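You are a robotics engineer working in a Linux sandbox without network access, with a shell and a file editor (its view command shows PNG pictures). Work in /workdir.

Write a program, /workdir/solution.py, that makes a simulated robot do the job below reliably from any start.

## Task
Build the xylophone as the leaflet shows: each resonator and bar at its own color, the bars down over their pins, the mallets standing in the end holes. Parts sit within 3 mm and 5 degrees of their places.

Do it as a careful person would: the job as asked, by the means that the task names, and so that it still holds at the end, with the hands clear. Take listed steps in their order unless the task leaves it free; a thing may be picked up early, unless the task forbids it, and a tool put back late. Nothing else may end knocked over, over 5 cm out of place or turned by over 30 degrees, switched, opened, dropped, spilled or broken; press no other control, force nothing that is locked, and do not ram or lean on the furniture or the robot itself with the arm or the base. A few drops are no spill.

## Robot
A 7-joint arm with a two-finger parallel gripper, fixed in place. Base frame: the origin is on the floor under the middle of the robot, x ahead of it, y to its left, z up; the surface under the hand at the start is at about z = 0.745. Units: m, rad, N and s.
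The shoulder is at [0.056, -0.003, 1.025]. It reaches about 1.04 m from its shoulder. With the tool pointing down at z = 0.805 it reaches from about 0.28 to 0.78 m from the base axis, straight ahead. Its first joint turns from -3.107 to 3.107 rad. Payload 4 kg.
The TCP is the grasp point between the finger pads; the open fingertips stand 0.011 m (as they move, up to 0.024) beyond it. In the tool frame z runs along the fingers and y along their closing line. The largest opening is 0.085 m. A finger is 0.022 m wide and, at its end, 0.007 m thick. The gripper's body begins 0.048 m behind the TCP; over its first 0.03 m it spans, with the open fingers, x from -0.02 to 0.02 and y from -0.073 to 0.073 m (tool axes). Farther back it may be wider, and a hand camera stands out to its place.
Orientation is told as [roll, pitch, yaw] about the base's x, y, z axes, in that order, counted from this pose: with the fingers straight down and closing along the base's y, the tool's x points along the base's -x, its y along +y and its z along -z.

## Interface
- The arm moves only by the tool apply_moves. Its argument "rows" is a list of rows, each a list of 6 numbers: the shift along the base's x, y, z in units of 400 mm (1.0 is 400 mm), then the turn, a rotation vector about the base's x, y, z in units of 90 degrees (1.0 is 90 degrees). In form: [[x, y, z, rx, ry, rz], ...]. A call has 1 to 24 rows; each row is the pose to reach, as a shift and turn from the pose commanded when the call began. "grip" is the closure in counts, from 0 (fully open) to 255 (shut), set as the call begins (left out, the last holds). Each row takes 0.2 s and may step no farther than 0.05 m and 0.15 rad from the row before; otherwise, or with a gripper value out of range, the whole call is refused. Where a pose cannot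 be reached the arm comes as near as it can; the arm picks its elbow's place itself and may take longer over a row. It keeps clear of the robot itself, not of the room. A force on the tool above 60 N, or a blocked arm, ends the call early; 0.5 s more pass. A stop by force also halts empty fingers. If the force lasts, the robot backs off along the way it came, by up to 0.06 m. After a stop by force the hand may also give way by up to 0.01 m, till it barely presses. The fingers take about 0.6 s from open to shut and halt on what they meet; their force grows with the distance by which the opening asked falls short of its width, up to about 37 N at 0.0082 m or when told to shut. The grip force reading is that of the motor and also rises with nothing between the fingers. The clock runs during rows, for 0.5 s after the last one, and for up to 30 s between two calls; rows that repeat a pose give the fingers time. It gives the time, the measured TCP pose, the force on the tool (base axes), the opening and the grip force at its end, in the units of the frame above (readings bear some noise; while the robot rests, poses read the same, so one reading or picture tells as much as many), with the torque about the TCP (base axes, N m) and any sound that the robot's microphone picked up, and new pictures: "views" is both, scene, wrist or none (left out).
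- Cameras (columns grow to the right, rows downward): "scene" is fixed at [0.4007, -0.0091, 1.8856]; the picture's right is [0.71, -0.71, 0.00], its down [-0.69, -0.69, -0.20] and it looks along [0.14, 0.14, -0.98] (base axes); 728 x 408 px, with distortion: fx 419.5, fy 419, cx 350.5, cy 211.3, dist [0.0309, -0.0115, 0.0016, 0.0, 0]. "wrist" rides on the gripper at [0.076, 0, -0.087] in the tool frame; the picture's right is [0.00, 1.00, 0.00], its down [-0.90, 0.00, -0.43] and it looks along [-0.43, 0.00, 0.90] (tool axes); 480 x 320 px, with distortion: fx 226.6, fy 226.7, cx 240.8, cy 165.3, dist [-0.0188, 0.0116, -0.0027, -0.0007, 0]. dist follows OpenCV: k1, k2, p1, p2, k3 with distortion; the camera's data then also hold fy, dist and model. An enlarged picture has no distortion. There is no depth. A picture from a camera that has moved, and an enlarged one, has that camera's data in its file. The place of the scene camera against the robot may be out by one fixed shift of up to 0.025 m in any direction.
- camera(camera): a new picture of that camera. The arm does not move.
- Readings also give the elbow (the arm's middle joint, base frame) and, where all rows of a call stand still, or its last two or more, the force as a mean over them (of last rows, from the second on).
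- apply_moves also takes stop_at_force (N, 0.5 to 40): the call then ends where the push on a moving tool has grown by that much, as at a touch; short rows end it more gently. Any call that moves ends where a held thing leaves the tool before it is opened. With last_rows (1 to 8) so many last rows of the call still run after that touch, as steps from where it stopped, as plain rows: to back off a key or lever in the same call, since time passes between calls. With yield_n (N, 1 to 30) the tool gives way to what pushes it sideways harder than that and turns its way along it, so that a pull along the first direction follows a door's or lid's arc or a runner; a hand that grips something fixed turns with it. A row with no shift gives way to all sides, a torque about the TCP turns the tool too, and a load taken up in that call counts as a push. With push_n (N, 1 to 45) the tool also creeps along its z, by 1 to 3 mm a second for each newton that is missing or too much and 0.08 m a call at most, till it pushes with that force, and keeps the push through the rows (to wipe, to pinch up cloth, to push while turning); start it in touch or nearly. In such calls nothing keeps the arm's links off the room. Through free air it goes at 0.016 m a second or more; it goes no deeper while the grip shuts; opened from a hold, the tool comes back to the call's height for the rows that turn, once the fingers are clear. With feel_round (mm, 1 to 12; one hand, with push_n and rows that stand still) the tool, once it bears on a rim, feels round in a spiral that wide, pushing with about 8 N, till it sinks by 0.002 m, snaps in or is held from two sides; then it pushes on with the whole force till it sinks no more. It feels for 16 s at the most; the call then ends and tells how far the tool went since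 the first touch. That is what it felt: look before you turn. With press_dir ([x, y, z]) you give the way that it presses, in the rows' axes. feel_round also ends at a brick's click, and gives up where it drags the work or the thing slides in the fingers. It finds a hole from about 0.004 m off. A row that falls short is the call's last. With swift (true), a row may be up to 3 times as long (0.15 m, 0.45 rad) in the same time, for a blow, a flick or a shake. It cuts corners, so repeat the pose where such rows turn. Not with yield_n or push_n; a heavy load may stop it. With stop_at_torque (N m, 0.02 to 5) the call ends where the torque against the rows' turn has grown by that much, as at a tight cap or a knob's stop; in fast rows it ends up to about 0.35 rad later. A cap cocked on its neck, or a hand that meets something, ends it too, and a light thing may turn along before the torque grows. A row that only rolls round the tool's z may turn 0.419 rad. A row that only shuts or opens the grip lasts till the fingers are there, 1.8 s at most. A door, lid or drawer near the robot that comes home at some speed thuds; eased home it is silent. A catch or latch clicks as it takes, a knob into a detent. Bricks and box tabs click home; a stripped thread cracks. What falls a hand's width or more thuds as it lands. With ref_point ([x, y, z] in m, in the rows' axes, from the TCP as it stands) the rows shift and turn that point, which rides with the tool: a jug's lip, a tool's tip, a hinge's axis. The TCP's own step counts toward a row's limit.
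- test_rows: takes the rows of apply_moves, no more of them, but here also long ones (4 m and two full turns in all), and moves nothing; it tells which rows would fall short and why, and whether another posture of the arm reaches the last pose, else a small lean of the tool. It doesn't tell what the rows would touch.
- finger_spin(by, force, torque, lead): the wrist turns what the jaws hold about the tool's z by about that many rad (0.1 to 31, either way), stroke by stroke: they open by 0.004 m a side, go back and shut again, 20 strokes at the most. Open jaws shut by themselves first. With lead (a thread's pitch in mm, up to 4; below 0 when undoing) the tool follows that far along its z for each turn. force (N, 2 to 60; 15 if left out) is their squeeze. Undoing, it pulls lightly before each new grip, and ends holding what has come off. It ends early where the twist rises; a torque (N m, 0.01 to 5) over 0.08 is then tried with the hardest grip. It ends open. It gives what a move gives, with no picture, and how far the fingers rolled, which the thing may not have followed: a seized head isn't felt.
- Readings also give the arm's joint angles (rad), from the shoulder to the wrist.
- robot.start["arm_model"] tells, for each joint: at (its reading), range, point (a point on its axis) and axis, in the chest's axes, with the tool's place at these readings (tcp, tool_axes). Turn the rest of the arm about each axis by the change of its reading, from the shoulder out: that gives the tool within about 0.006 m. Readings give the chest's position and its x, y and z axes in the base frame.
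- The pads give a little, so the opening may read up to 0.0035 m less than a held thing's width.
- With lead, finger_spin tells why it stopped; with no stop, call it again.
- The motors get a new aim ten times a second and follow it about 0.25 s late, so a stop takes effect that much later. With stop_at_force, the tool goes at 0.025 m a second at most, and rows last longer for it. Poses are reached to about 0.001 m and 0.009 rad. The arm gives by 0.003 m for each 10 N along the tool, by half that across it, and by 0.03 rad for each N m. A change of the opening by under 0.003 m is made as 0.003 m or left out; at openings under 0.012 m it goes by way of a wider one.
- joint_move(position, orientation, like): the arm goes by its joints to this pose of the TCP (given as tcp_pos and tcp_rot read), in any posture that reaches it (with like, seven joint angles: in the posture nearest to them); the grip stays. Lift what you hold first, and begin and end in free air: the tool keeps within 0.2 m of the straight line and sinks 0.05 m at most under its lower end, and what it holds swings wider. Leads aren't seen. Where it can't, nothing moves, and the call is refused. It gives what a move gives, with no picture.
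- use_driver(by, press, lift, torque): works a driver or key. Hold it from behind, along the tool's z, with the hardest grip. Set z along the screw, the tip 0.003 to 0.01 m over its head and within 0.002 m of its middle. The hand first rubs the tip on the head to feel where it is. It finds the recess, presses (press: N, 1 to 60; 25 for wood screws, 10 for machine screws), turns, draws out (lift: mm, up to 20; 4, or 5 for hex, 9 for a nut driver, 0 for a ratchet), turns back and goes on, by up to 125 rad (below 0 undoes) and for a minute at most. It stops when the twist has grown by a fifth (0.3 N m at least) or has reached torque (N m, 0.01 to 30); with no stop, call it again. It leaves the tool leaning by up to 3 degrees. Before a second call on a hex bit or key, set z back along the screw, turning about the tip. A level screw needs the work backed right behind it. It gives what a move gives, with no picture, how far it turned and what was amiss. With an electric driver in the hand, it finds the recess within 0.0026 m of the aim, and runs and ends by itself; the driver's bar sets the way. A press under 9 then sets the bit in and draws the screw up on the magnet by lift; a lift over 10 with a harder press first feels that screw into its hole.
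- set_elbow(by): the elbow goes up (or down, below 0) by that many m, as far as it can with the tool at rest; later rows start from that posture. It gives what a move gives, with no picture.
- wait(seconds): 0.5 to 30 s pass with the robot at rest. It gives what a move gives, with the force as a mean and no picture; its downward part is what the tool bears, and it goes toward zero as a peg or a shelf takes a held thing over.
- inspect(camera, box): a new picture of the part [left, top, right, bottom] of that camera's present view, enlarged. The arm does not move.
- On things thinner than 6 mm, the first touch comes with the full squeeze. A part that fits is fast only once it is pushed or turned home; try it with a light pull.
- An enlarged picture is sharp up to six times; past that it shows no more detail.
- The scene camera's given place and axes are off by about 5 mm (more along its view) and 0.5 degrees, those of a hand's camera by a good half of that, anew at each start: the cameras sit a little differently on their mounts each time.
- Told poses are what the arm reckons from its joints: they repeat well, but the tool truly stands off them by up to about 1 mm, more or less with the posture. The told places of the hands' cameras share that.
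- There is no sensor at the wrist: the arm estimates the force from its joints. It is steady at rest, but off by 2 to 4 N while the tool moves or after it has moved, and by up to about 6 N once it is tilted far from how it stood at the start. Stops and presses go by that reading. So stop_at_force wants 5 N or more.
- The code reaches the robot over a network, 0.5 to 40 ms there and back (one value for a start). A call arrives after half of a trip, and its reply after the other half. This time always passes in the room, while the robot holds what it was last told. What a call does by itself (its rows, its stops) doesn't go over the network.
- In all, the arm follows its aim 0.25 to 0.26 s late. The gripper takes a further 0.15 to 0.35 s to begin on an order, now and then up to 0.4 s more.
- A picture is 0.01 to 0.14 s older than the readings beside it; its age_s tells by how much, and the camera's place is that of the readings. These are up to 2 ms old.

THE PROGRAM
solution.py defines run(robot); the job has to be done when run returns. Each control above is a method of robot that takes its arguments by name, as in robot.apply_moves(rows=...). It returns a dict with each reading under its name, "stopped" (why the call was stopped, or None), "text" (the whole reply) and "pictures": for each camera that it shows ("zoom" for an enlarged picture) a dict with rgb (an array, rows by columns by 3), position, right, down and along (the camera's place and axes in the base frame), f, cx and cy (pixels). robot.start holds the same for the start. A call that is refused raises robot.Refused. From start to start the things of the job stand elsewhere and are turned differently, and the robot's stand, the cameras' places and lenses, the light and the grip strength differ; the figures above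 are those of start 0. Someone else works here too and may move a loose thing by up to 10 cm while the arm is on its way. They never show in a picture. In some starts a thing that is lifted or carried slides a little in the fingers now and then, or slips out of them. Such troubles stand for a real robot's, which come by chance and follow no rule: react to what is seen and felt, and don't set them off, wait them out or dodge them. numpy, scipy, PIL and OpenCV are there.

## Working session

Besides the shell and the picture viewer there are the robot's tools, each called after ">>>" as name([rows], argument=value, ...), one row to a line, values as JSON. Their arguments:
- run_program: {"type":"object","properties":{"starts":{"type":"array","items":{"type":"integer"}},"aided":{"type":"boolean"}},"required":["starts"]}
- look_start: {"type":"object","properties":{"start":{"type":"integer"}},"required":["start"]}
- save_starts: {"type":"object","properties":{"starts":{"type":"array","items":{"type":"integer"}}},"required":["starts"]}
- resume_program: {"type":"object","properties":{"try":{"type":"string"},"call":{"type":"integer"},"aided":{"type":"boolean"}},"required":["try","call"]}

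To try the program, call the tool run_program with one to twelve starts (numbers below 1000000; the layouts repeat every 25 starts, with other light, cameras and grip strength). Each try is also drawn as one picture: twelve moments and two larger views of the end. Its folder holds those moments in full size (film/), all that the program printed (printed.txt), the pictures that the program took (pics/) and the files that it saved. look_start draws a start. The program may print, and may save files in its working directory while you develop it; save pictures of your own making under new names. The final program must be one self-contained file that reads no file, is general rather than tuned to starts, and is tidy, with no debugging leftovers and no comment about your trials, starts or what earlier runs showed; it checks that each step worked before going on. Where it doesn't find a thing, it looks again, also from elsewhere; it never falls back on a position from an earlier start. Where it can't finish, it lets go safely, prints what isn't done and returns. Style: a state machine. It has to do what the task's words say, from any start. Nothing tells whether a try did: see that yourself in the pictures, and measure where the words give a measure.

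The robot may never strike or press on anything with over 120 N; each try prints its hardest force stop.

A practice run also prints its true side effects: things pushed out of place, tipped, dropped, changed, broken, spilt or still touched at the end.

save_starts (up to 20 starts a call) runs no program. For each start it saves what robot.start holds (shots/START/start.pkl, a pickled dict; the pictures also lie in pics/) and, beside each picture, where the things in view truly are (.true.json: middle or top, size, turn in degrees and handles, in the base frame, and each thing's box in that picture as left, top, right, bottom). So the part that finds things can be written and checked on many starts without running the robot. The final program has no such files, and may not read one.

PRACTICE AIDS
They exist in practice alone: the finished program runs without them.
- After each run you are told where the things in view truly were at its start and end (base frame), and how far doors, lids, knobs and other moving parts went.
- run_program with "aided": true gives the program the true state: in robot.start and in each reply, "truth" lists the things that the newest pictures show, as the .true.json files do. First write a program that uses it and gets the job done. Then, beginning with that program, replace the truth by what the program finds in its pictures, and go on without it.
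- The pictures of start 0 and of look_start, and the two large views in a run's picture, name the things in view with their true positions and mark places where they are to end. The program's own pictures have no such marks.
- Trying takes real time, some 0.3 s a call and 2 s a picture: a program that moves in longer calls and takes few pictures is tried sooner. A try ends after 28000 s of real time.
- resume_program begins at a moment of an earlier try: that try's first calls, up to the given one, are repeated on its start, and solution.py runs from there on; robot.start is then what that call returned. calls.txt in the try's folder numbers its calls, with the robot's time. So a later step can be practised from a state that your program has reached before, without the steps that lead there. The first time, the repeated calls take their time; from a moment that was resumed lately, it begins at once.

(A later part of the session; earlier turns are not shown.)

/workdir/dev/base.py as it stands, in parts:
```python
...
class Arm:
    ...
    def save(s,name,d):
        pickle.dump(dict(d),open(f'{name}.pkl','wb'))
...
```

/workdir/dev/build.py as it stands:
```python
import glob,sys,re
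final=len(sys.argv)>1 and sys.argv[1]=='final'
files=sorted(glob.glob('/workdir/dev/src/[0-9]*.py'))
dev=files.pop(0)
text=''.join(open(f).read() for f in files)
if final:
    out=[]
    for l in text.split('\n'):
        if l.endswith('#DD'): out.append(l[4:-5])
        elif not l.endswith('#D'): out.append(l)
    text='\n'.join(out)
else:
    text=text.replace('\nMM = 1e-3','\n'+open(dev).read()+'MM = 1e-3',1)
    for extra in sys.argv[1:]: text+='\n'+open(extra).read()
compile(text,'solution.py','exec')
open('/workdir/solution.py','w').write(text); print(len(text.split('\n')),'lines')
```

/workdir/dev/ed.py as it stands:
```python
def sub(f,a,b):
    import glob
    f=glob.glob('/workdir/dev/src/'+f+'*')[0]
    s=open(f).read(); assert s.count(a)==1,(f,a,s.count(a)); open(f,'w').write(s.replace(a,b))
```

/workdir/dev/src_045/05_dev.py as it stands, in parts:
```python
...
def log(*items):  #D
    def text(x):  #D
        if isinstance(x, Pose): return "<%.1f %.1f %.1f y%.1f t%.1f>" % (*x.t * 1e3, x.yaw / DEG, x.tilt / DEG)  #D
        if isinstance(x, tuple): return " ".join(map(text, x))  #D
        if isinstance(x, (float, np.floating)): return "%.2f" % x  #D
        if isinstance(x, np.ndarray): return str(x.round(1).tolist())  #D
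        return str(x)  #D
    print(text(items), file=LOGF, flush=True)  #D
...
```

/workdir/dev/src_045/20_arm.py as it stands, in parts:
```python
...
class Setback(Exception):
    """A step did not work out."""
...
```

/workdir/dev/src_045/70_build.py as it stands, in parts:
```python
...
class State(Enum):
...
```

```bash
cd /workdir/dev && cat src/15_vision.py
```

```text
# ================================================================ pictures
def to_lab(rgb):
    return cv2.cvtColor(np.asarray(rgb, np.float32) / 255, cv2.COLOR_RGB2Lab)


def balanced(rgb):
    """The picture from 0 to 1, rid of the colour that the light casts on the table and trays nearby.

    Lamps differ far more from warm to cool than from green to magenta.
    """
    warm, magenta = np.array([(0.84, 0, -0.55), (0.55, 0, 0.84)])
    small = cv2.resize(rgb, (48, 32), interpolation=cv2.INTER_AREA) + 2.0
    light = small.max(axis=2)
    wood = (light > max(0.6 * np.percentile(light, 90), 90)) & (light < 250)
    lining = ~wood & (light > 40) & (light < 100)
    tint = np.log(small / np.where(wood[..., None], TABLE_WOOD, TRAY_LINING))
    tint, cast = tint - tint[..., 1:2], 0.2 * warm
    for warmer, greener, blur in ((0.5, 0.2, 12), (0.3, 0.1, 7), (0.2, 0.07, 5)):
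        odd = np.hypot((tint - cast) @ warm / warmer, (tint - cast) @ magenta / greener)
        weight = (wood + lining / 2) * np.exp(-odd ** 2)
        total, share = (cv2.GaussianBlur(image, (0, 0), blur) for image in (weight[..., None] * tint, weight))
        cast = np.clip((total + 0.05 * cast) / (share[..., None] + 0.05), (-0.15, 0, -0.5), (0.7, 0, 0.2))
    return np.float32(rgb * np.exp(-cv2.resize(cast, rgb.shape[1::-1])) / 255)


def told_camera(picture):
    axes = np.column_stack([picture[name] for name in ("right", "down", "along")])
    return Pose(picture["position"], Rotation.from_matrix(axes).as_matrix())


class View:
    """A picture without distortion, with the true pose of its camera."""

    def __init__(self, picture, camera, tool=None, gap=0.0):
        self.rgb = picture["rgb"]
        self.lab = to_lab(self.rgb)
        smooth = cv2.GaussianBlur(balanced(self.rgb), (0, 0), 0.7)
        self.hue, self.saturation, self.value = cv2.split(cv2.cvtColor(smooth, cv2.COLOR_RGB2HSV))
        self.f, self.centre = picture["f"], np.array([picture["cx"], picture["cy"]])
        self.camera, self.tool = camera, tool
        self.size = np.array(self.rgb.shape[1::-1])
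        self.screens = [box.placed(tool) for box in finger_boxes(gap)] if tool else []
        self.clear = 1 - self.covered_by(self.screens)

    def project(self, points):
        local = self.camera.inv @ points
        return self.f * local[..., :2] / np.maximum(local[..., 2:], 1e-3) + self.centre

    def covered_by(self, boxes):
        mask = np.zeros(self.rgb.shape[:2], np.float32)
        for box in boxes:
            pixels = np.clip(self.project(box.corners()), -9999, 9999).round().astype(np.int32)
            cv2.fillConvexPoly(mask, cv2.convexHull(pixels), 1.0)
        return mask

    def frames(self, points, border):
        pixels = self.project(points)
        return np.all((pixels > border) & (pixels < self.size - 1 - border), axis=-1)

    def sees(self, points, screens=()):
        seen = self.frames(points, 5)
        for box in [*self.screens, *screens]:
            seen &= ~box.hides(self.camera.t, points)
        return seen

    def read(self, pixels, image, border=cv2.BORDER_CONSTANT):
        """Values of the image at a two-dimensional array of pixel positions."""
        return cv2.remap(image, pixels.astype(np.float32), None, cv2.INTER_LINEAR, borderMode=border)

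    def pixel_size(self, point):
        return (self.camera.inv @ point)[2] / self.f

    def hue_near(self, hue, spread):
        return ramp(np.abs(np.abs(np.abs(self.hue - hue) - 180) - 180), 1.5 * spread, 0.7 * spread)

    @cached_property
    def paints(self):
        """For each note, how much each pixel looks like its paint."""
        return [self.hue_near(hue, spread) * np.interp(self.saturation, saturations, (0, 1, 1, 0))
                * ramp(self.value, dark, 1.6 * dark) for hue, spread, saturations, dark in PAINT_RANGE]

    @cached_property
    def wooden(self):
        return (self.hue_near(28, 16) > 0.5) & (np.abs(self.saturation - 0.46) < 0.26) & (self.value > 0.4)

    @cached_property
    def beside_wood(self):
        """Each pixel's saturation and brightness as shares of those of the table's wood."""
        wood = self.wooden if self.wooden.any() else ~self.wooden
        return [image / np.median(image[wood]) for image in (self.saturation, self.value)]

    def grey(self, darkest, lightest):
        """How grey each pixel is, within shares of the wood's brightness."""
        saturation, light = self.beside_wood
        return ramp(saturation, 0.85, 0.6) * (light > darkest) * (light < lightest)

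    @cached_property
    def dark_brown(self):
        saturation, light = self.beside_wood
        return self.hue_near(16, 18) * ramp(saturation, 0.6, 0.85) * ramp(light, 0.7, 0.55)


def stands_out(image, size, limit):
    """How much brighter each pixel is than its neighbourhood, from -0.5 to 0.5."""
    light = np.log(image + 0.03)
    return np.clip((light - cv2.blur(light, (size, size))) / limit, -1, 1) / 2


def grid_on(pose, half, step):
    """A grid of points on the xy plane of a pose; x runs along the rows."""
    x, y = (np.arange(-round(h / step), round(h / step) + 1) * step for h in half)
    return pose @ np.stack([*np.meshgrid(x, y), np.zeros((len(y), len(x)))], axis=-1)


class Survey:
    """Views of a patch of the table, merged on level planes to search for shapes."""
    STEP = 2 * MM

    def __init__(self, views, middle, half, known=()):
        self.views, self.middle, self.half = views, middle, half
        self.grid = grid_on(flat([*middle.t[:2], 0], middle.yaw), half, self.STEP)
        self.open = [view.clear for view in views]
        self.pass_over(known)

    def pass_over(self, boxes):
        """Leaves things that are already accounted for out of later searches."""
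        self.open = [mask * (1 - view.covered_by(boxes)) for view, mask in zip(self.views, self.open)]

    def with_only(self, known):
        """The same survey, with nothing but these boxes passed over."""
        return Survey(self.views, self.middle, self.half, known)

    def fill(self, feature, shapes):
        """The mean of feature(view) over each row of points."""
        total = seen = 0
        for view, mask in zip(self.views, self.open):
            pixels = view.project(shapes)
            total += view.read(pixels, np.float32(feature(view) * mask)).sum(axis=1)
            seen += view.read(pixels, mask).sum(axis=1)
        return total / np.maximum(seen, 1.5 * shapes.shape[1])

    def plan(self, feature, z):
        """The mean of feature(view) on the grid at height z."""
        ground = self.ground(z)
        corners = np.array([(0, 0), (-1, 0), (-1, -1), (0, -1)]) % ground.shape[1::-1]
        total = np.zeros((*ground.shape[:2], 2), np.float32)
        for view, mask in zip(self.views, self.open):
            local = view.camera.inv @ ground[corners[:, 1], corners[:, 0]]
            pixels = view.f * local[:, :2] / local[:, 2:] + view.centre
            warp = cv2.getPerspectiveTransform(np.float32(pixels), np.float32(corners))
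            total += cv2.warpPerspective(np.float32(np.dstack([feature(view) * mask, mask])), warp,
                                         ground.shape[1::-1])
        return total[..., 0] / np.maximum(total[..., 1], 0.5)

    def ground(self, z):
        return self.grid + z * EZ

    def search(self, clues, z, size, yaws=(0.0,), count=2, apart=0.02):
        """The poses of the best matches at height z; a clue is a feature and its pattern(x, y)."""
        plans = [self.plan(feature, z) for feature, _ in clues]
        ground, local = self.ground(z), grid_on(Pose(), (size, size), self.STEP)
        best, best_yaw = np.full(plans[0].shape, -np.inf), np.zeros(plans[0].shape)
        for yaw in yaws:
            x, y, _ = np.moveaxis(flat((0, 0, 0), yaw).inv @ local, -1, 0)
            score = sum(cv2.filter2D(plan, -1, np.float32(pattern(x, y)), borderType=cv2.BORDER_CONSTANT)
                        for plan, (_, pattern) in zip(plans, clues))
            best_yaw[score > best] = yaw
            best = np.maximum(best, score)
        matches = []
        for _ in range(count):
            at = np.unravel_index(best.argmax(), best.shape)
            if best[at] > 0.1:
                matches.append(flat(ground[at], self.middle.yaw + best_yaw[at]))
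            best[np.linalg.norm(ground - ground[at], axis=-1) < apart] = -np.inf
        return matches


def contrast(inside, *outsides):
    """A pattern that gives the mean over `inside` less the means over the `outsides`."""
    return inside / inside.sum() - sum(part / part.sum() for part in outsides) / max(len(outsides), 1)


def slab_pattern(long, wide, halo=0.006):
    def pattern(x, y):
        along, across = np.abs(x) - long, np.abs(y) - wide
        return contrast(ramp(np.maximum(along, across), 1 * MM, -1 * MM),
                        (along < 0) & (across > 2 * MM) & (across < halo),
                        (across < 0) & (along > 2 * MM) & (along < halo + 2 * MM))
    return pattern


def ring_pattern(*rings):
    """The first ring against the others; each is given by its two radii."""
    def pattern(x, y):
        radius = np.hypot(x, y)
        return contrast(*(ramp(radius, inner - MM, inner + MM) * ramp(radius, outer + MM, outer - MM)
                          for inner, outer in rings))
    return pattern


# ================================================================ fitting models to edges
@dataclass
class Edges:
    """Points on the borders of even faces, with the way along and the way into the face."""
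    points: np.ndarray
    along: np.ndarray
    inward: np.ndarray
    face: np.ndarray

    @staticmethod
    def of(points, along, inward):
        along, inward = (np.broadcast_to(v, points.shape) for v in (along, inward))
        return Edges(points, along, inward, np.zeros(len(points), int))

    @staticmethod
    def joined(pieces, one_face=False):
        """All the pieces; their faces stay apart unless they are to count as one."""
        pieces = [piece for piece in pieces if len(piece.points)] or [NO_EDGES]
        firsts = np.cumsum([0] + [piece.face.max(initial=0) + 1 for piece in pieces])
        faces = np.concatenate([piece.face + first for piece, first in zip(pieces, firsts)])
        columns = zip(*((piece.points, piece.along, piece.inward) for piece in pieces))
        return Edges(*map(np.concatenate, columns), faces * (not one_face))

    def __getitem__(self, keep):
        return Edges(self.points[keep], self.along[keep], self.inward[keep], self.face[keep])

    def placed(self, pose):
        return Edges(pose @ self.points, self.along @ pose.R.T, self.inward @ pose.R.T, self.face)


NO_EDGES = Edges.of(np.zeros((0, 3)), EX, EY)


def line(a, b, inward, count):
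    a, b = np.array(a, float), np.array(b, float)
    share = (np.arange(count)[:, None] + 0.5) / count
    return Edges.of(a + share * (b - a), unit(b - a), inward)


def oblong(centre, half, counts):
    pieces = []
    for side in (-1, 1):
        for along, across, long, wide, count in ((EX, EY, half[0], half[1], counts[0]),
                                                 (EY, EX, half[1], half[0], counts[1])):
            middle, reach = centre + side * wide * across, (long - 1 * MM) * along
            pieces.append(line(middle - reach, middle + reach, -side * across, count))
    return Edges.joined(pieces, one_face=True)


def circle(centre, radius, count, hole=False, middle=0.0, spread=np.pi):
    angle = middle + ((np.arange(count) + 0.5) / count * 2 - 1) * spread
    out = np.column_stack([np.cos(angle), np.sin(angle), np.zeros(count)])
    return Edges.of(centre + radius * out, np.cross(EZ, out), out if hole else -out)


def flanks(eye, half, bottom, counts):
    """The lower borders of those sides of a block that show from the eye."""
    pieces = []
    for across, along, count in ((1, 0, counts[0]), (0, 1, counts[1])):
        out, reach = np.eye(3)[across] * np.sign(eye[across]), np.eye(3)[along] * half[along]
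        middle = out * half[across] + bottom * EZ
        if (eye - middle) @ out > 0:
            pieces.append(line(middle - reach, middle + reach, EZ, count))
    return Edges.joined(pieces)


def wall(eye, radius, low, high, count, foot=np.zeros(3)):
    """The two outlines of an upright cylinder's wall."""
    sight = eye - foot
    spread = np.arccos(radius / max(np.hypot(*sight[:2]), radius))
    outs = [level(bearing(sight) + side * spread) for side in (-1, 1) if spread > 0.5]
    return Edges.joined([line(foot + radius * out + low * EZ, foot + radius * out + high * EZ, -out, count)
                         for out in outs])


def rim(eye, radius, z, inward, count):
    """The arc where the near side of an upright cylinder's wall ends."""
    spread = np.arccos(radius / max(np.hypot(*eye[:2]), radius))
    arc = circle(z * EZ, radius, count * (spread > 0.5), middle=bearing(eye), spread=0.8 * spread)
    return Edges.of(arc.points, arc.along, inward * EZ)


def clear_of_disc(edges, eye, radius, z):
    """The edges that a level disc on the z axis does not hide."""
    ray = eye - edges.points
    share = (z - edges.points[:, 2]) / ray[:, 2]
    crossing = edges.points + share[:, None] * ray
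    return edges[(share < 0) | (share > 1) | (np.hypot(*crossing[:, :2].T) > radius)]


def find_edges(view, edges, reach):
    """Looks across each edge for where its face's colour ends: places, normals, strengths."""
    at = view.project(edges.points)
    along = unit(view.project(edges.points + 0.1 * MM * edges.along) - at)
    normal = along[:, ::-1] * (1, -1)
    inside = view.project(edges.points + 0.1 * MM * edges.inward) - at
    normal *= np.where((normal * inside).sum(axis=1) > 0, -1, 1)[:, None]
    pad = 6
    offsets = np.arange(-np.ceil(2 * reach) - pad, np.ceil(2 * reach) + pad + 1) / 2
    across = at[:, None] + normal[:, None] * offsets[:, None]
    profile = sum(view.read(across + k * along[:, None], view.lab, cv2.BORDER_REPLICATE)
                  for k in (-1, 0, 1)) / 3
    slope = 2 * np.linalg.norm(gaussian_filter1d(profile, 1.7, axis=1, order=1), axis=2)
    before = np.roll(profile, 4, axis=1)
    usual = np.zeros((len(at), 3))
    sample = len(offsets) // 2 - int(min(reach, 3)) - 4
    for face in np.unique(edges.face):
        usual[edges.face == face] = np.median(profile[edges.face == face, sample], axis=0)
    odd = np.linalg.norm((before - usual[:, None]) * (0.7, 1, 1), axis=2)
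    peak = (slope >= np.roll(slope, 1, axis=1)) & (slope > np.roll(slope, -1, axis=1))
    merit = peak * np.sqrt(slope) / (1 + (odd / 10) ** 2) / (1 + (offsets / reach) ** 2)
    rows, best = np.arange(len(at)), merit[:, pad:-pad].argmax(axis=1) + pad
    left, top, right = (slope[rows, best + k] for k in (-1, 0, 1))
    fine = np.clip((left - right) / (2 * np.minimum(left - 2 * top + right, -1e-6)), -0.5, 0.5)
    strength = ramp(top, 0.8, 2.8) * peak[rows, best] * (odd[rows, best] < 30)
    return at + normal * (offsets[best] + fine / 2)[:, None], normal, strength


@dataclass
class Fit:
    pose: Pose
    support: float = 0.0
    count: int = 0


def fit(views, model, start, sigma, reach, screens=(), axes=None):
    """The pose near `start` at which the model's edges lie on those of the views.

    `model(eye)` gives the edges that show from a point in the model's axes; `sigma` is how far
    the start may be off, along and about the given axes or its own. The support is the share of
    the edges that are found; a long part gets little from its sides where its ends are missing.
    """
    sigma = np.maximum(np.array(sigma, float), 1e-7)
    step, support, count = np.zeros(6), 0.0, 0
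    for search in (reach, reach / 2, 1 * MM, 1 * MM):
        pose, found, traits = start.nudged(step, axes), [], []
        for view in views:
            if view.frames(pose.t, -600):
                edges = model(pose.inv @ view.camera.t)
                edges = edges[view.sees(pose @ edges.points, screens)]
                if len(edges.points):
                    world = edges.placed(pose)
                    pixels = max(search / view.pixel_size(world.points.mean(axis=0)), 2.0)
                    at, normal, strength = find_edges(view, world, pixels)
                    found.append((view, edges.points, at, normal))
                    traits.append((strength, np.full(len(at), pixels), np.abs(edges.inward[:, 0]) > 0.7))
        count = sum(len(points) for _, points, _, _ in found)
        if count < 12:
            return Fit(pose)
        strength, window, crosswise = map(np.concatenate, zip(*traits))

        def misses(trial):
            moved = start.nudged(trial, axes)
            return np.concatenate([((view.project(moved @ points) - at) * normal).sum(axis=1)
                                   for view, points, at, normal in found])

        miss = misses(step)
        slopes = np.column_stack([(misses(step + 1e-5 * e) - miss) / 1e-5 for e in np.eye(6)])
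        for share in (0.6, 0.4, 0.25, 0.25):
            weight = strength / (1 + (miss / (share * window)) ** 2) ** 2 / (share * window) ** 2 / 4
            stiffness = slopes.T @ (slopes * weight[:, None]) + np.diag(sigma ** -2)
            step = step - np.linalg.solve(stiffness, slopes.T @ (weight * miss) + step / sigma ** 2)
            miss = misses(step)
        hits = strength * (np.abs(miss) < window / 2)
        support = min(hits.mean(), hits[crosswise].mean() + 0.3 if crosswise.sum() > 8 else 1)
    return Fit(start.nudged(step, axes), support, count)


def best_fit(views, model, starts, sigma, reach, screens=(), axes=None, enough=0.9, margin=0.02):
    """The best of the fits from several starts; a later start has to win by the margin."""
    best = Fit(starts[0])
    for start in starts:
        found = fit(views, model, start, sigma, reach, screens, axes)
        if found.support > best.support + margin:
            best = found
        if best.support > enough:
            break
    return best


def around(pose, *distances):
    """The pose, and copies shifted to all sides by each distance."""
    return [pose] + [pose.shifted(distance * level(pose.yaw + angle))
                     for distance in distances for angle in np.arange(8) * np.pi / 4]


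def leeway(shift, lift, tilt, spin):
    """A `sigma` for `fit`, from millimetres and degrees."""
    return np.r_[np.array([shift, shift, lift]) * MM, np.array([tilt, tilt, spin]) * DEG]
```

```bash
cd /workdir/runs/045_start111 && grep -n -B14 -A22 "not in the fingers" log.txt | cut -c1-230 | head -90; ls pics | sed -n '1,5p'; ls pics | grep -E "^3[56][0-9]" | grep png
```

```text
387-  frame 0.92 60 <0.2 0.1 0.1 y-0.1 t0.0>
388-  frame 0.74 110 <-0.2 -0.1 0.0 y0.1 t0.0>
389-598 #351 SEARCH pink bar
390-  search pink bar 0.89 184 0.89 <584.8 -182.7 859.5 y179.4 t90.5>
391-606 #357 CHOOSE pink bar
392-606 #357 LOCATE pink bar
393-  aside 1.00 63 <0.5 -1.2 0.7 y0.2 t0.4>
394-622 #359 APPROACH pink bar
395-  plan 9.58 <-14.7 25.0 4.4 y29.6 t98.6> <415.4 -53.0 809.0 y30.3 t90.0> tool <570.8 -195.9 933.7 y-6.2 t148.5> -3.17
396-  above 0.85 0.80 64 <0.3 -0.0 -0.1 y0.0 t0.1> <585.9 -182.8 859.4 y-0.6 t89.9>
397-630 #361 PICK pink bar
398-  gripped 12.80 17.90 [0.3, -0.0, 0.5] [0.5, 1.6, 1.1]
399-636 #364 SET_DOWN pink bar
400-  held 0.36 49 [-0.6, 0.3, -0.2] [1.0, 0.4, -1.1]
401:SETBACK pink bar the part is not in the fingers as it was
402-644 #367 RECOVER pink bar
403-  stop stopped in row 9: the force on the tool changed by as much as was asked; the commanded pose now lies on the row's line, as far along as the tool got [1.5, -0.8, -0.9] [0.1, -0.4, 9.1] 
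404-652 #372 REVIEW pink bar
405-  frame 0.92 60 <0.5 0.2 -0.0 y-0.0 t0.0>
406-  frame 0.93 110 <-0.4 -0.1 -0.1 y0.0 t0.0>
407-661 #377 SEARCH pink bar
408-  search pink bar 0.94 224 0.70 <414.7 -51.1 808.0 y-77.7 t90.0>
409-669 #383 CHOOSE pink bar
410-669 #383 LOCATE pink bar
411-  aside 1.00 71 <1.2 -0.9 -0.5 y-0.0 t0.3>
412-672 #385 APPROACH pink bar
413-  plan 9.96 <-59.0 0.0 17.3 y0.0 t122.0> <405.7 -113.0 751.5 y90.3 t0.0> tool <429.7 -43.0 917.0 y29.8 t148.0> 29.84
414-  above 1.00 1.00 77 <-0.0 0.4 -0.0 y-0.1 t0.3> <414.4 -51.3 808.0 y-139.0 t90.3>
415-675 #387 PICK pink bar
416-  gripped 25.90 34.70 [0.1, -0.2, -0.1] [0.2, 0.2, 1.4]
417-681 #390 SET_DOWN pink bar
418-  held 0.99 73 [-0.3, 0.2, 0.3] [-0.0, -0.6, -0.3]
419-  stop stopped in row 12: the force on the tool changed by as much as was asked; the commanded pose now lies on the row's line, as far along as the tool got [-1.2, -0.6, 2.1] [-0.1, -0.2, 7.9] 
420-  set down <-0.5 0.2 -0.0 y0.3 t0.0> [-1.2, -0.6, 2.1]
421-694 #396 LOCATE pink bar
422-  elbow -0.59 [-0.9, 1.1, 0.0, 1.4, -0.6, 1.6, 2.8] [0.2, 0.3, 0.0]
423-  aside 0.99 85 <-1.0 -1.0 -2.1 y-0.2 t0.2>
000_scene.json
000_scene.png
000_wrist.json
000_wrist.png
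001_zoom.json
352_zoom.png
354_zoom.png
359_zoom.png
361_zoom.png
363_zoom.png
368_zoom.png
```

```bash
cd /workdir/dev && cat q.py; cat m.sh; cat src/05_dev.py; ls /workdir /workdir/runs/045_start111
```

```text
# only what is unusual
import sys,glob,re
for r in sys.argv[1:]:
  for d in sorted(glob.glob(f'/workdir/runs/{r}*')):
    L=open(d+'/log.txt').read().split('\n'); print('==',d[14:],open(d+'/printed.txt').read().strip()[-110:]); st=''; nsurv=0; low={}; inS=False; out=[]
    for l in L:
        w=l.split()
        if not w: continue
        if len(w)>2 and w[1][0]=='#':
            st=' '.join(w[1:2]+[w[2][:4]]+[x[:4] for x in w[3:]]); inS=w[2]=='SURVEY' and nsurv==0; nsurv+=w[2]=='SURVEY'
            if w[2] in('SURVEY','FIND_FRAME','SET_DOWN','DRAG') and not inS and w[1]!='#0': out.append(w[0]+'s '+st)
        elif w[0]=='search':
            m=re.search(r'([\d.]+) (\d+) ([\d.]+) <',l)
            if not inS or not m or float(m.group(3))<.5: out.append('  '+l.strip()[:100])
        elif w[0] in('SETBACK','doubt','path'): out.append(st+' | '+l.strip()[:100])
        elif w[0] in('stop','stop:'):
            if 'SET_' not in st or 'force on' not in l: out.append(st+' | stop '+('force' if 'force on' in l else l[8:75])+' '+l[l.find('['):][:60])
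        elif w[0] in('aside','above','frame','held','check'):
            v=float(w[2] if w[0]=='above' else w[1])
            if v<low.get(w[0],(9,))[0]: low[w[0]]=(v,st)
            if w[0]=='held' and max(abs(float(x)) for x in re.findall(r'-?[\d.]+',' '.join(w[3:])))>2.5: out.append(st+' | '+l.strip())
            if w[0]=='check':
                x=[float(t) for t in re.findall(r'-?[\d.]+',' '.join(w[3:]))]
                if 'mall' in st: pass
                elif max(map(abs,x[:2]))>2.2 or abs(x[2])>3 or x[4]>1.5: out.append(st+' | '+l.strip())
    for o in out[:16]: print('  ',o)
    if len(out)>16: print('   ...',len(out)-16,'more')
    print('   low:',' '.join(f'{k} {v[0]} ({v[1].split()[0]})' for k,v in low.items()))
for d in /workdir/runs/$1*; do echo $(basename $d) $(grep -E "^  lean|TRUE_UP|MOUNT mallet" $d/log.txt | awk '/MOUNT/{printf " |"} /lean/{printf " %.1f",$NF}'); done
import pickle, time  #D
PICS, RECS = [], []  #D
LOGF = None  #D
def log(*items):  #D
    def text(x):  #D
        if isinstance(x, Pose): return "<%.1f %.1f %.1f y%.1f t%.1f>" % (*x.t * 1e3, x.yaw / DEG, x.tilt / DEG)  #D
        if isinstance(x, tuple): return " ".join(map(text, x))  #D
        if isinstance(x, (float, np.floating)): return "%.2f" % x  #D
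        if isinstance(x, np.ndarray): return str(x.round(1).tolist())  #D
        return str(x)  #D
    print(text(items), file=LOGF, flush=True)  #D
SNAPS, RESUME = {}, None  #D
class Counted:  #D
    calls = 0  #D
    def __init__(self, robot):  #D
        self.inner, self.Refused, self.start = robot, robot.Refused, robot.start  #D
        if RESUME: self.start = pickle.load(open(RESUME[0], "rb"))["snaps"]["start"]  #D
        SNAPS["start"] = {k: self.start[k] for k in ("pictures", "arm_model", "tcp_pos", "tcp_rot", "finger_gap", "time_s")}  #D
    def __getattr__(self, name):  #D
        def call(**k):  #D
            Counted.calls += 1  #D
            return getattr(self.inner, name)(**k)  #D
        return call  #D
def frozen(x):  #D
    if isinstance(x, Pose): return ("Pose", x.t.copy(), x.R.copy())  #D
    if isinstance(x, Box): return ("Box", frozen(x.pose), x.half)  #D
    if isinstance(x, list): return [frozen(i) for i in x]  #D
    return x  #D
def thawed(x):  #D
    if isinstance(x, tuple) and x and isinstance(x[0], str): return Pose(*x[1:]) if x[0] == "Pose" else Box(thawed(x[1]), x[2])  #D
    if isinstance(x, list): return [thawed(i) for i in x]  #D
    return x  #D
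def snapshot(b, state):  #D
    if state.name in ("CHOOSE", "LOCATE", "REVIEW", "SEARCH", "SURVEY") and not b.held:  #D
        s = b.scene  #D
        SNAPS[Counted.calls] = dict(state=state.name, part=b.part and s.parts.index(b.part), mount=frozen(b.arm.mount), aim=frozen(b.arm.aim),  #D
            reading={k: v for k, v in b.arm.reading.items() if k != "pictures"}, frame=frozen(s.frame), fixtures=frozen(s.trays + s.fixtures), racks=frozen(s.racks), bare=s.bare,  #D
            parts=[(frozen(p.pose), frozen(p.seat), p.lost) for p in s.parts])  #D
def thaw_scene(s, d):  #D
    s.frame, s.fixtures, s.bare = thawed(d["frame"]), thawed(d["fixtures"]), d["bare"]  #D
    if s.bare is not None and len(s.bare): s.bare_index = cKDTree(s.bare[:, :2])  #D
    s.racks = thawed(d.get("racks", []))  #D
    s.trays, s.fixtures = s.fixtures[:2], s.fixtures[2:]  #D
    for p, (pose, seat, *more) in zip(s.parts, d["parts"]): p.pose, p.seat = thawed(pose), thawed(seat); p.lost = more[0] if more else pose is None  #D
def resumed(b):  #D
    if RESUME:  #D
        d = pickle.load(open(RESUME[0], "rb"))["snaps"][RESUME[1]]  #D
        Counted.calls = RESUME[1]  #D
        thaw_scene(b.scene, d)  #D
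        b.arm.mount, b.arm.aim, b.arm.reading, b.surveys = thawed(d["mount"]), thawed(d["aim"]), d["reading"], 1  #D
        b.part = None if d["part"] is None else b.scene.parts[d["part"]]  #D
        return State[d["state"]]  #D
/workdir:
dev
pics
runs
shots
solution.py
start0

/workdir/runs/045_start111:
calls.txt
dev.pkl
film
film.png
log.txt
pics
printed.txt
solution.py
```

View /workdir/runs/045_start111/pics/368_zoom.png

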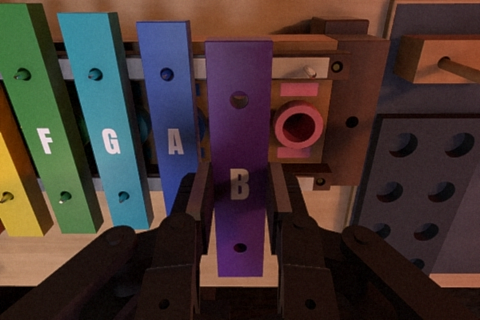

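```bash
cd /workdir/runs/045_start111 && sed -n '360,370p' calls.txt | cut -c1-160; ls pics | grep png | tail -60 | tr '\n' ' '
```

```text
360 629.6 s apply_moves
361 629.6 s inspect
362 632.7 s apply_moves
363 634.4 s apply_moves
364 636.1 s apply_moves
365 641.6 s apply_moves
366 643.7 s apply_moves
367 643.7 s inspect
368 645.7 s inspect
369 645.7 s inspect
370 648.1 s apply_moves
326_zoom.png 329_zoom.png 331_zoom.png 337_zoom.png 339_zoom.png 343_zoom.png 345_zoom.png 347_zoom.png 352_zoom.png 354_zoom.png 359_zoom.png 361_zoom.png 363_zoom.png 368_zoom.png 370_zoom.png 374_zoom.png 377_zoom.png 379_zoom.png 384_zoom.png 385_zoom.png 389_zoom.png 391_zoom.png 393_zoom.png 395_zoom.png 397_zoom.png 400_zoom.png 402_zoom.png 408_zoom.png 409_zoom.png 410_zoom.png 417_zoom.png 419_zoom.png 421_zoom.png 423_zoom.png 425_zoom.png 427_zoom.png 429_zoom.png 434_zoom.png 442_zoom.png 444_zoom.png 449_zoom.png 451_zoom.png 455_zoom.png 458_zoom.png 460_zoom.png 462_zoom.png 464_zoom.png 470_zoom.png 472_zoom.png 477_zoom.png 479_zoom.png 481_zoom.png 486_zoom.png 488_zoom.png 495_zoom.png 501_zoom.png 508_zoom.png 514_zoom.png 517_zoom.png 519_zoom.png 
```

```bash
cd /workdir/runs/045_start111 && python3 -c "
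from PIL import Image
ims=[Image.open(f'pics/{n}_zoom.png').resize((480,320)) for n in (402,408,409,410)]
W=Image.new('RGB',(960,640))
for i,m in enumerate(ims): W.paste(m,(480*(i%2),320*(i//2)))
W.save('/tmp/v1.png')"
```

```text
(no output)
```

View /tmp/v1.png

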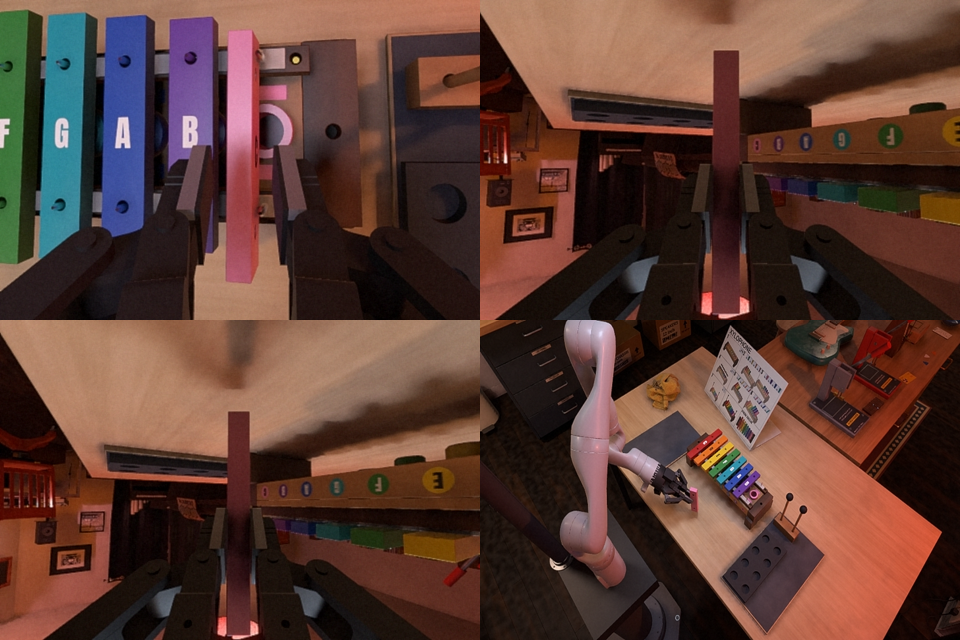

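```bash
cd /workdir/runs/045_start224 && grep -n "pin rail" log.txt | head -3; awk '/LOCATE pin rail/{f=1} /red bar/{if(f&&$3=="LOCATE")exit} f' log.txt | grep -v "line\|elbow" | cut -c1-170 | head -120
```

```text
15:  search pin rail 0.86 467 0.86 <506.5 -318.7 772.5 y-1.0 t0.6>
16:  search pin rail 0.96 359 0.96 <642.5 -417.2 754.3 y-0.1 t89.1>
191:319 #172 LOCATE pin rail
319 #172 LOCATE pin rail
  aside 0.94 133 <0.0 0.2 0.3 y0.0 t1.1>
321 #174 APPROACH pin rail
  plan 2.53 <69.8 0.0 12.0 y0.0 t165.0> seat tool <576.3 -319.8 834.5 y-1.0 t165.0> -1.00
  above 0.94 0.89 83 <-0.1 -0.4 -1.5 y-0.1 t0.0> <506.4 -319.0 771.0 y-1.1 t0.0>
324 #176 PICK pin rail
  gripped 16.00 32.70 [-0.2, 0.3, -0.3] [1.3, -0.2, 0.0]
330 #179 MOUNT pin rail
  frame 0.91 117 <-0.2 -0.4 -0.3 y-0.1 t0.0>
  held 0.82 63 [-0.1, 0.0, -0.1] [0.3, -0.2, 0.1]
  frame 0.93 97 <-0.3 -0.0 -0.2 y-0.0 t0.0>
  held 0.83 63 [-0.1, 0.0, -0.1] [0.3, 0.1, 0.1]
  lowered [0.1, 0.5, 0.2] [0.8, -0.3, 1.4] [0.0, -1.3, -0.1] 16.00
350 #189 CHECK pin rail
  frame 0.94 107 <-0.0 0.1 0.1 y0.1 t0.0>
  check 0.95 81 <-0.2 0.3 0.4 y-0.1 t0.1>
350 #190 CHOOSE pin rail
350 #190 LOCATE pin rail
  aside 0.83 128 <-0.9 2.2 -0.1 y0.0 t9.5>
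  aside 0.78 256 <-0.5 -1.1 -0.1 y0.3 t1.2>
364 #197 APPROACH pin rail
  plan 20.78 <-120.0 17.6 20.7 y-90.0 t110.0> <819.4 -149.5 761.0 y115.5 t0.0> tool <522.0 -437.7 820.8 y-90.1 t160.0> -90.07
  above 0.83 0.85 102 <-0.5 -0.7 0.3 y0.1 t0.1> <641.5 -417.4 752.5 y-0.1 t90.1>
369 #199 PICK pin rail
  gripped 44.00 36.40 [0.2, -0.1, 0.5] [-1.6, 2.6, -0.5]
  stop stopped in row 6: the held thing left the tool; the commanded pose is now the measured one [-1.5, -0.9, -1.4] [0.1, -0.7, -0.6] 
SETBACK pin rail the arm was stopped on its way
376 #202 RECOVER pin rail
380 #206 REVIEW pin rail
  frame 1.00 243 <0.4 -0.0 -0.0 y0.1 t0.0>
  frame 0.99 244 <-0.1 0.2 0.2 y0.0 t0.0>
386 #210 SEARCH pin rail
  search pin rail 0.91 374 0.91 <655.2 -411.3 754.3 y178.6 t90.7>
395 #216 CHOOSE pin rail
395 #216 LOCATE pin rail
  aside 0.65 128 <-0.3 -0.1 -0.9 y0.2 t7.3>
  aside 0.73 256 <-0.3 1.0 -0.5 y0.0 t1.6>
406 #220 APPROACH pin rail
  plan 20.75 <-120.0 17.6 20.7 y-90.0 t110.0> <819.4 -149.5 761.0 y115.6 t0.0> tool <535.1 -428.9 820.9 y-91.3 t160.0> -91.31
  above 0.80 0.88 102 <0.7 0.7 0.3 y0.0 t0.1> <654.8 -411.2 752.6 y178.7 t90.1>
411 #222 PICK pin rail
  gripped 44.00 41.50 [0.0, -0.0, 0.6] [-0.2, -0.6, 0.2]
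  stop stopped in row 6: the held thing left the tool; the commanded pose is now the measured one [-0.8, 0.6, -0.9] [-0.1, 0.3, -2.8] 
SETBACK pin rail the arm was stopped on its way
417 #225 RECOVER pin rail
422 #229 REVIEW pin rail
  frame 1.00 243 <-0.1 0.0 0.2 y-0.0 t0.0>
  frame 0.99 243 <0.2 0.1 -0.2 y-0.0 t0.0>
428 #233 SEARCH pin rail
  search pin rail 0.94 374 0.94 <667.4 -413.3 753.4 y1.2 t92.7>
437 #239 CHOOSE pin rail
437 #239 LOCATE pin rail
  aside 0.84 128 <-0.2 0.4 0.4 y-0.7 t3.6>
  aside 0.91 256 <-0.1 -0.6 0.1 y-0.1 t2.0>
447 #243 APPROACH pin rail
  plan 9.21 <-40.0 15.1 14.0 y-45.0 t90.0> <424.5 61.5 753.0 y55.6 t90.0> tool <627.6 -428.2 818.0 y-88.8 t180.0> -88.85
  above 0.90 0.83 131 <-0.3 -0.1 0.3 y0.1 t0.1> <667.0 -413.8 752.8 y1.2 t90.1>
452 #245 PICK pin rail
  gripped 44.00 41.00 [-0.1, 0.2, -0.0] [-0.1, 0.4, -0.7]
459 #248 SET_DOWN pin rail
  held 0.73 87 [0.2, -0.2, 0.9] [-1.2, 1.6, -0.2]
  set down <0.7 -0.2 0.2 y0.0 t0.2> [1.5, -0.5, -1.6]
475 #255 LOCATE pin rail
  aside 0.84 128 <-0.6 3.3 -0.4 y-0.7 t9.0>
  aside 0.83 256 <0.4 1.6 -0.8 y-0.5 t9.0>
  aside 0.84 374 <0.1 0.3 -0.0 y-0.0 t0.4>
488 #261 APPROACH pin rail
  plan 20.66 <-120.0 17.6 20.7 y-90.0 t110.0> <819.4 -149.5 761.0 y115.6 t0.0> tool <374.9 -48.9 820.8 y-34.2 t160.0> -34.18
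  above 0.88 0.88 102 <-0.3 -0.5 0.1 y-0.0 t0.1> <425.0 61.7 752.7 y55.8 t90.1>
494 #263 PICK pin rail
  gripped 44.00 34.60 [-0.4, -0.0, 0.1] [0.7, 0.0, -0.3]
  stop stopped in row 3: the held thing left the tool; the commanded pose is now the measured one [-1.1, 0.5, -1.0] [0.8, -0.8, -40.7] 
SETBACK pin rail the arm was stopped on its way
500 #266 RECOVER pin rail
504 #270 REVIEW pin rail
  frame 1.00 243 <-0.0 -0.1 -0.2 y-0.0 t0.0>
  frame 0.99 244 <-0.0 0.2 0.0 y0.0 t0.0>
509 #274 SEARCH pin rail
  search pin rail 0.91 375 0.91 <424.0 62.6 754.2 y55.5 t88.8>
516 #280 CHOOSE pin rail
516 #280 LOCATE pin rail
  aside 0.87 128 <-0.7 1.2 -0.6 y-0.7 t8.6>
  aside 0.71 256 <-0.5 -1.7 -0.6 y0.3 t1.4>
524 #284 APPROACH pin rail
  plan 20.26 <-80.0 17.6 20.7 y-90.0 t110.0> <814.8 -209.3 761.0 y115.6 t0.0> tool <394.8 -15.1 820.1 y-34.6 t160.0> -34.61
  above 0.75 0.84 118 <0.3 0.0 0.2 y0.0 t0.1> <423.5 62.6 752.5 y55.5 t90.0>
529 #286 PICK pin rail
  gripped 44.00 34.30 [0.0, -0.7, 0.2] [0.0, 1.9, -1.6]
536 #289 SET_DOWN pin rail
  held 0.78 79 [-0.4, -0.1, 0.2] [-0.3, 0.3, -0.2]
  set down <0.1 -0.3 0.2 y-0.0 t0.0> [-1.7, 2.0, 2.8]
555 #296 LOCATE pin rail
  aside 0.95 142 <-0.5 -0.4 -0.0 y0.2 t2.0>
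563 #299 APPROACH pin rail
  plan 3.54 <82.2 0.0 12.0 y0.0 t165.0> seat tool <779.9 -135.4 823.2 y115.7 t165.0> 115.74
  above 0.92 0.96 138 <1.1 0.5 -0.2 y0.1 t0.1> <814.7 -208.6 761.0 y115.8 t0.1>
566 #301 PICK pin rail
  gripped 16.00 32.20 [0.0, -0.3, -0.5] [-0.6, -1.8, 0.5]
572 #304 MOUNT pin rail
  frame 0.92 147 <-0.5 -0.2 0.1 y-0.0 t0.0>
  held 0.83 92 [0.0, -0.0, -0.5] [-0.1, -0.4, 0.1]
  frame 0.95 147 <0.1 -0.1 0.2 y0.0 t0.0>
  held 0.86 92 [0.1, -0.0, -0.1] [-0.1, 0.1, 0.0]
  lowered [-0.0, -0.2, -0.1] [0.5, -2.2, -0.3] [1.5, 1.2, -1.6] 16.00
587 #311 CHECK pin rail
  frame 0.96 205 <-0.1 0.0 -0.2 y-0.0 t0.0>
  check 0.96 138 <0.1 -0.4 0.0 y-0.2 t0.3>
587 #312 CHOOSE pin rail
587 #312 REVIEW pin rail
  frame 1.00 289 <0.5 0.1 -0.3 y0.0 t0.0>
  frame 0.99 290 <0.1 0.1 0.0 y-0.0 t0.0>
594 #317 CHOOSE pin rail
```

```bash
cd /workdir/runs && for d in $(ls -d 0[34]*_start*); do if [ -f $d/log.txt ] && grep -q "gripped 4[345]\." $d/log.txt; then echo "== $d"; grep -B4 -A3 "gripped 4[345]\." $d/log.txt | grep -E "plan|gripped|stop|held|SETBACK" | cut -c1-150; fi; done | head -120
```

```text
== 044_start199
  plan 10.42 <-40.0 15.1 14.0 y-45.0 t90.0> <365.3 85.8 753.0 y85.5 t90.0> tool <599.9 -432.1 818.6 y-90.1 t180.0> -90.14
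  gripped 43.90 34.10 [-0.1, -0.1, 0.1] [-0.1, 1.6, -0.7]
  held 0.70 86 [0.1, 0.3, 1.0] [-1.1, 0.7, -0.1]
  stop stopped in row 11: the force on the tool changed by as much as was asked; the commanded pose now lies on the row's line, as far along as the to
  plan 8.40 <0.0 17.6 20.7 y-90.0 t110.0> <423.5 61.2 761.0 y55.5 t0.0> tool <337.1 63.1 821.0 y-7.4 t160.0> -7.39
  gripped 43.90 40.50 [-0.2, 0.2, 0.4] [-1.4, -1.2, 1.7]
  held 0.73 89 [1.1, -0.6, -0.1] [-0.6, -1.0, 0.6]
== 045_start224
  plan 20.78 <-120.0 17.6 20.7 y-90.0 t110.0> <819.4 -149.5 761.0 y115.5 t0.0> tool <522.0 -437.7 820.8 y-90.1 t160.0> -90.07
  gripped 44.00 36.40 [0.2, -0.1, 0.5] [-1.6, 2.6, -0.5]
  stop stopped in row 6: the held thing left the tool; the commanded pose is now the measured one [-1.5, -0.9, -1.4] [0.1, -0.7, -0.6] 
SETBACK pin rail the arm was stopped on its way
  plan 20.75 <-120.0 17.6 20.7 y-90.0 t110.0> <819.4 -149.5 761.0 y115.6 t0.0> tool <535.1 -428.9 820.9 y-91.3 t160.0> -91.31
  gripped 44.00 41.50 [0.0, -0.0, 0.6] [-0.2, -0.6, 0.2]
  stop stopped in row 6: the held thing left the tool; the commanded pose is now the measured one [-0.8, 0.6, -0.9] [-0.1, 0.3, -2.8] 
SETBACK pin rail the arm was stopped on its way
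  plan 9.21 <-40.0 15.1 14.0 y-45.0 t90.0> <424.5 61.5 753.0 y55.6 t90.0> tool <627.6 -428.2 818.0 y-88.8 t180.0> -88.85
  gripped 44.00 41.00 [-0.1, 0.2, -0.0] [-0.1, 0.4, -0.7]
  held 0.73 87 [0.2, -0.2, 0.9] [-1.2, 1.6, -0.2]
  stop stopped in row 11: the force on the tool changed by as much as was asked; the commanded pose now lies on the row's line, as far along as the to
  plan 20.66 <-120.0 17.6 20.7 y-90.0 t110.0> <819.4 -149.5 761.0 y115.6 t0.0> tool <374.9 -48.9 820.8 y-34.2 t160.0> -34.18
  gripped 44.00 34.60 [-0.4, -0.0, 0.1] [0.7, 0.0, -0.3]
  stop stopped in row 3: the held thing left the tool; the commanded pose is now the measured one [-1.1, 0.5, -1.0] [0.8, -0.8, -40.7] 
SETBACK pin rail the arm was stopped on its way
  plan 20.26 <-80.0 17.6 20.7 y-90.0 t110.0> <814.8 -209.3 761.0 y115.6 t0.0> tool <394.8 -15.1 820.1 y-34.6 t160.0> -34.61
  gripped 44.00 34.30 [0.0, -0.7, 0.2] [0.0, 1.9, -1.6]
  held 0.78 79 [-0.4, -0.1, 0.2] [-0.3, 0.3, -0.2]
  stop stopped in row 12: the force on the tool changed by as much as was asked; the commanded pose now lies on the row's line, as far along as the to
```

```bash
cd /workdir/dev && cat lib.py | head -40; Q=1 python3 - <<'EOF'
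from ed import sub
sub('40', "product(np.arange(-3, 4) * pitch, (45, 58, 70, 90), (-90, 90))", "product(np.arange(-2, 3) * pitch, (45, 58, 70, 90), (-90, 90))")
sub('70', '''        if found.support < 0.4:
            raise Setback("the part is not in the fingers as it was")''', '''        if found.support < (0.4 if self.transfer.seat else 0.3):
            raise Setback("the part is not in the fingers as it was")''')
sub('70', '''            except (Setback, self.arm.robot.Refused) as setback:
                log("SETBACK", self.part and self.part.name, setback)  #D
                self.setbacks += 1
                state = State.END if state is State.PARK else State.RECOVER
            if self.setbacks > self.ENDURANCE and not self.held and state is not State.END:
''', '''            except (Setback, self.arm.robot.Refused, ValueError, cv2.error):
                import sys, traceback  #D
                log("SETBACK", self.part and self.part.name, sys.exc_info()[1], "" if isinstance(sys.exc_info()[1], Setback) else traceback.format_exc())  #D
                self.setbacks += 1
                state = State.END if state is State.PARK else State.RECOVER
            if self.setbacks > self.ENDURANCE + self.PATIENCE * bool(self.held) and state is not State.END:
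''')
sub('70', '''    """The state machine; each state's method does its work and names the next state."""
    PATIENCE''', '''    """The state machine; each state's method does its work and names the next state.

    A failed check, a refused call or a measurement that can't be computed leads to RECOVER.
    PATIENCE is how many such setbacks one part may have, ENDURANCE how many the whole job.
    """
    PATIENCE''')
EOF
python3 build.py
```

```text
import pickle,glob,sys,time,os
import numpy as np,cv2
SRC=sorted(glob.glob('/workdir/dev/src/[0-9]*.py'))
for _f in SRC: exec(compile(open(_f).read(),_f,'exec'))
np.set_printoptions(precision=2,suppress=True,linewidth=150)
def mkview(v):
    return View(v,Pose(*v['cam']),Pose(*v['tool']),v.get('gap',.085))
def survey(s,run='010'):
    d=pickle.load(open(f'/workdir/runs/{run if s else "009"}_start{s}/survey.pkl','rb'))
    return [mkview(v) for v in d['views']],Pose(*d['F']),d['truth']
SETS=[0,2,3,7,12,13,17,18,20,1,6,16,21]
def show(im,f='a'): cv2.imwrite(f'/workdir/pics/{f}.png',np.ascontiguousarray(im[:,:,::-1]))
def tile(ims,n):
    ims=list(ims)
    while len(ims)%n: ims.append(ims[0]*0)
    return np.vstack([np.hstack(ims[i:i+n]) for i in range(0,len(ims),n)])
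def overlay(view,pts,k=2,col=(0,255,0),im=None):
    if im is None: im=cv2.resize(view.rgb,None,fx=k,fy=k,interpolation=cv2.INTER_CUBIC)
    for p in view.project(np.atleast_2d(pts)):
        if np.all(np.abs(p)<3000): cv2.circle(im,tuple(np.round(((p+.5)*k-.5)*16).astype(int)),14,col,-1,cv2.LINE_AA,4)
    return im
import json
def rundir(r): return glob.glob(f'/workdir/runs/{r}*')[0] if '_' not in r else f'/workdir/runs/{r}'
class Run:
    def __init__(s,r):
        s.dir=rundir(r); d=pickle.load(open(s.dir+'/dev.pkl','rb')); s.pics,s.recs=d['pics'],d['recs']
        s.files=sorted(glob.glob(s.dir+'/pics/*_zoom.png'),key=lambda f:int(os.path.basename(f).split('_')[0]))[-len(s.pics):]
    def view(s,i):
        f=s.files[i]; P=json.load(open(f[:-4]+'.json')); P['rgb']=cv2.imread(f)[:,:,::-1].copy()
        cam,tool,gap=s.pics[i]
        return View(P,Pose(*cam),Pose(*tool) if tool else None,gap)
    def rec(s,k):
        name,tag,n,nv,a,b,sup=s.recs[k]
        return partnamed(name),[s.view(i) for i in range(n-nv,n)],Pose(*a),Pose(*b),sup
def partnamed(name): return [p for p in Scene().parts if p.name==name][0]
def showfit(view,part,pose,k=1.5):
    e=part.edges(pose.inv@view.camera.t).placed(pose); e=e[view.sees(e.points)]
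    im=cv2.resize(view.rgb,None,fx=k,fy=k,interpolation=cv2.INTER_CUBIC)
    if len(e.points):
        w=max(1e-3/view.pixel_size(pose.t),2); at,n,st=find_edges(view,e,w); miss=((view.project(e.points)-at)*n).sum(1)
2382 lines
```

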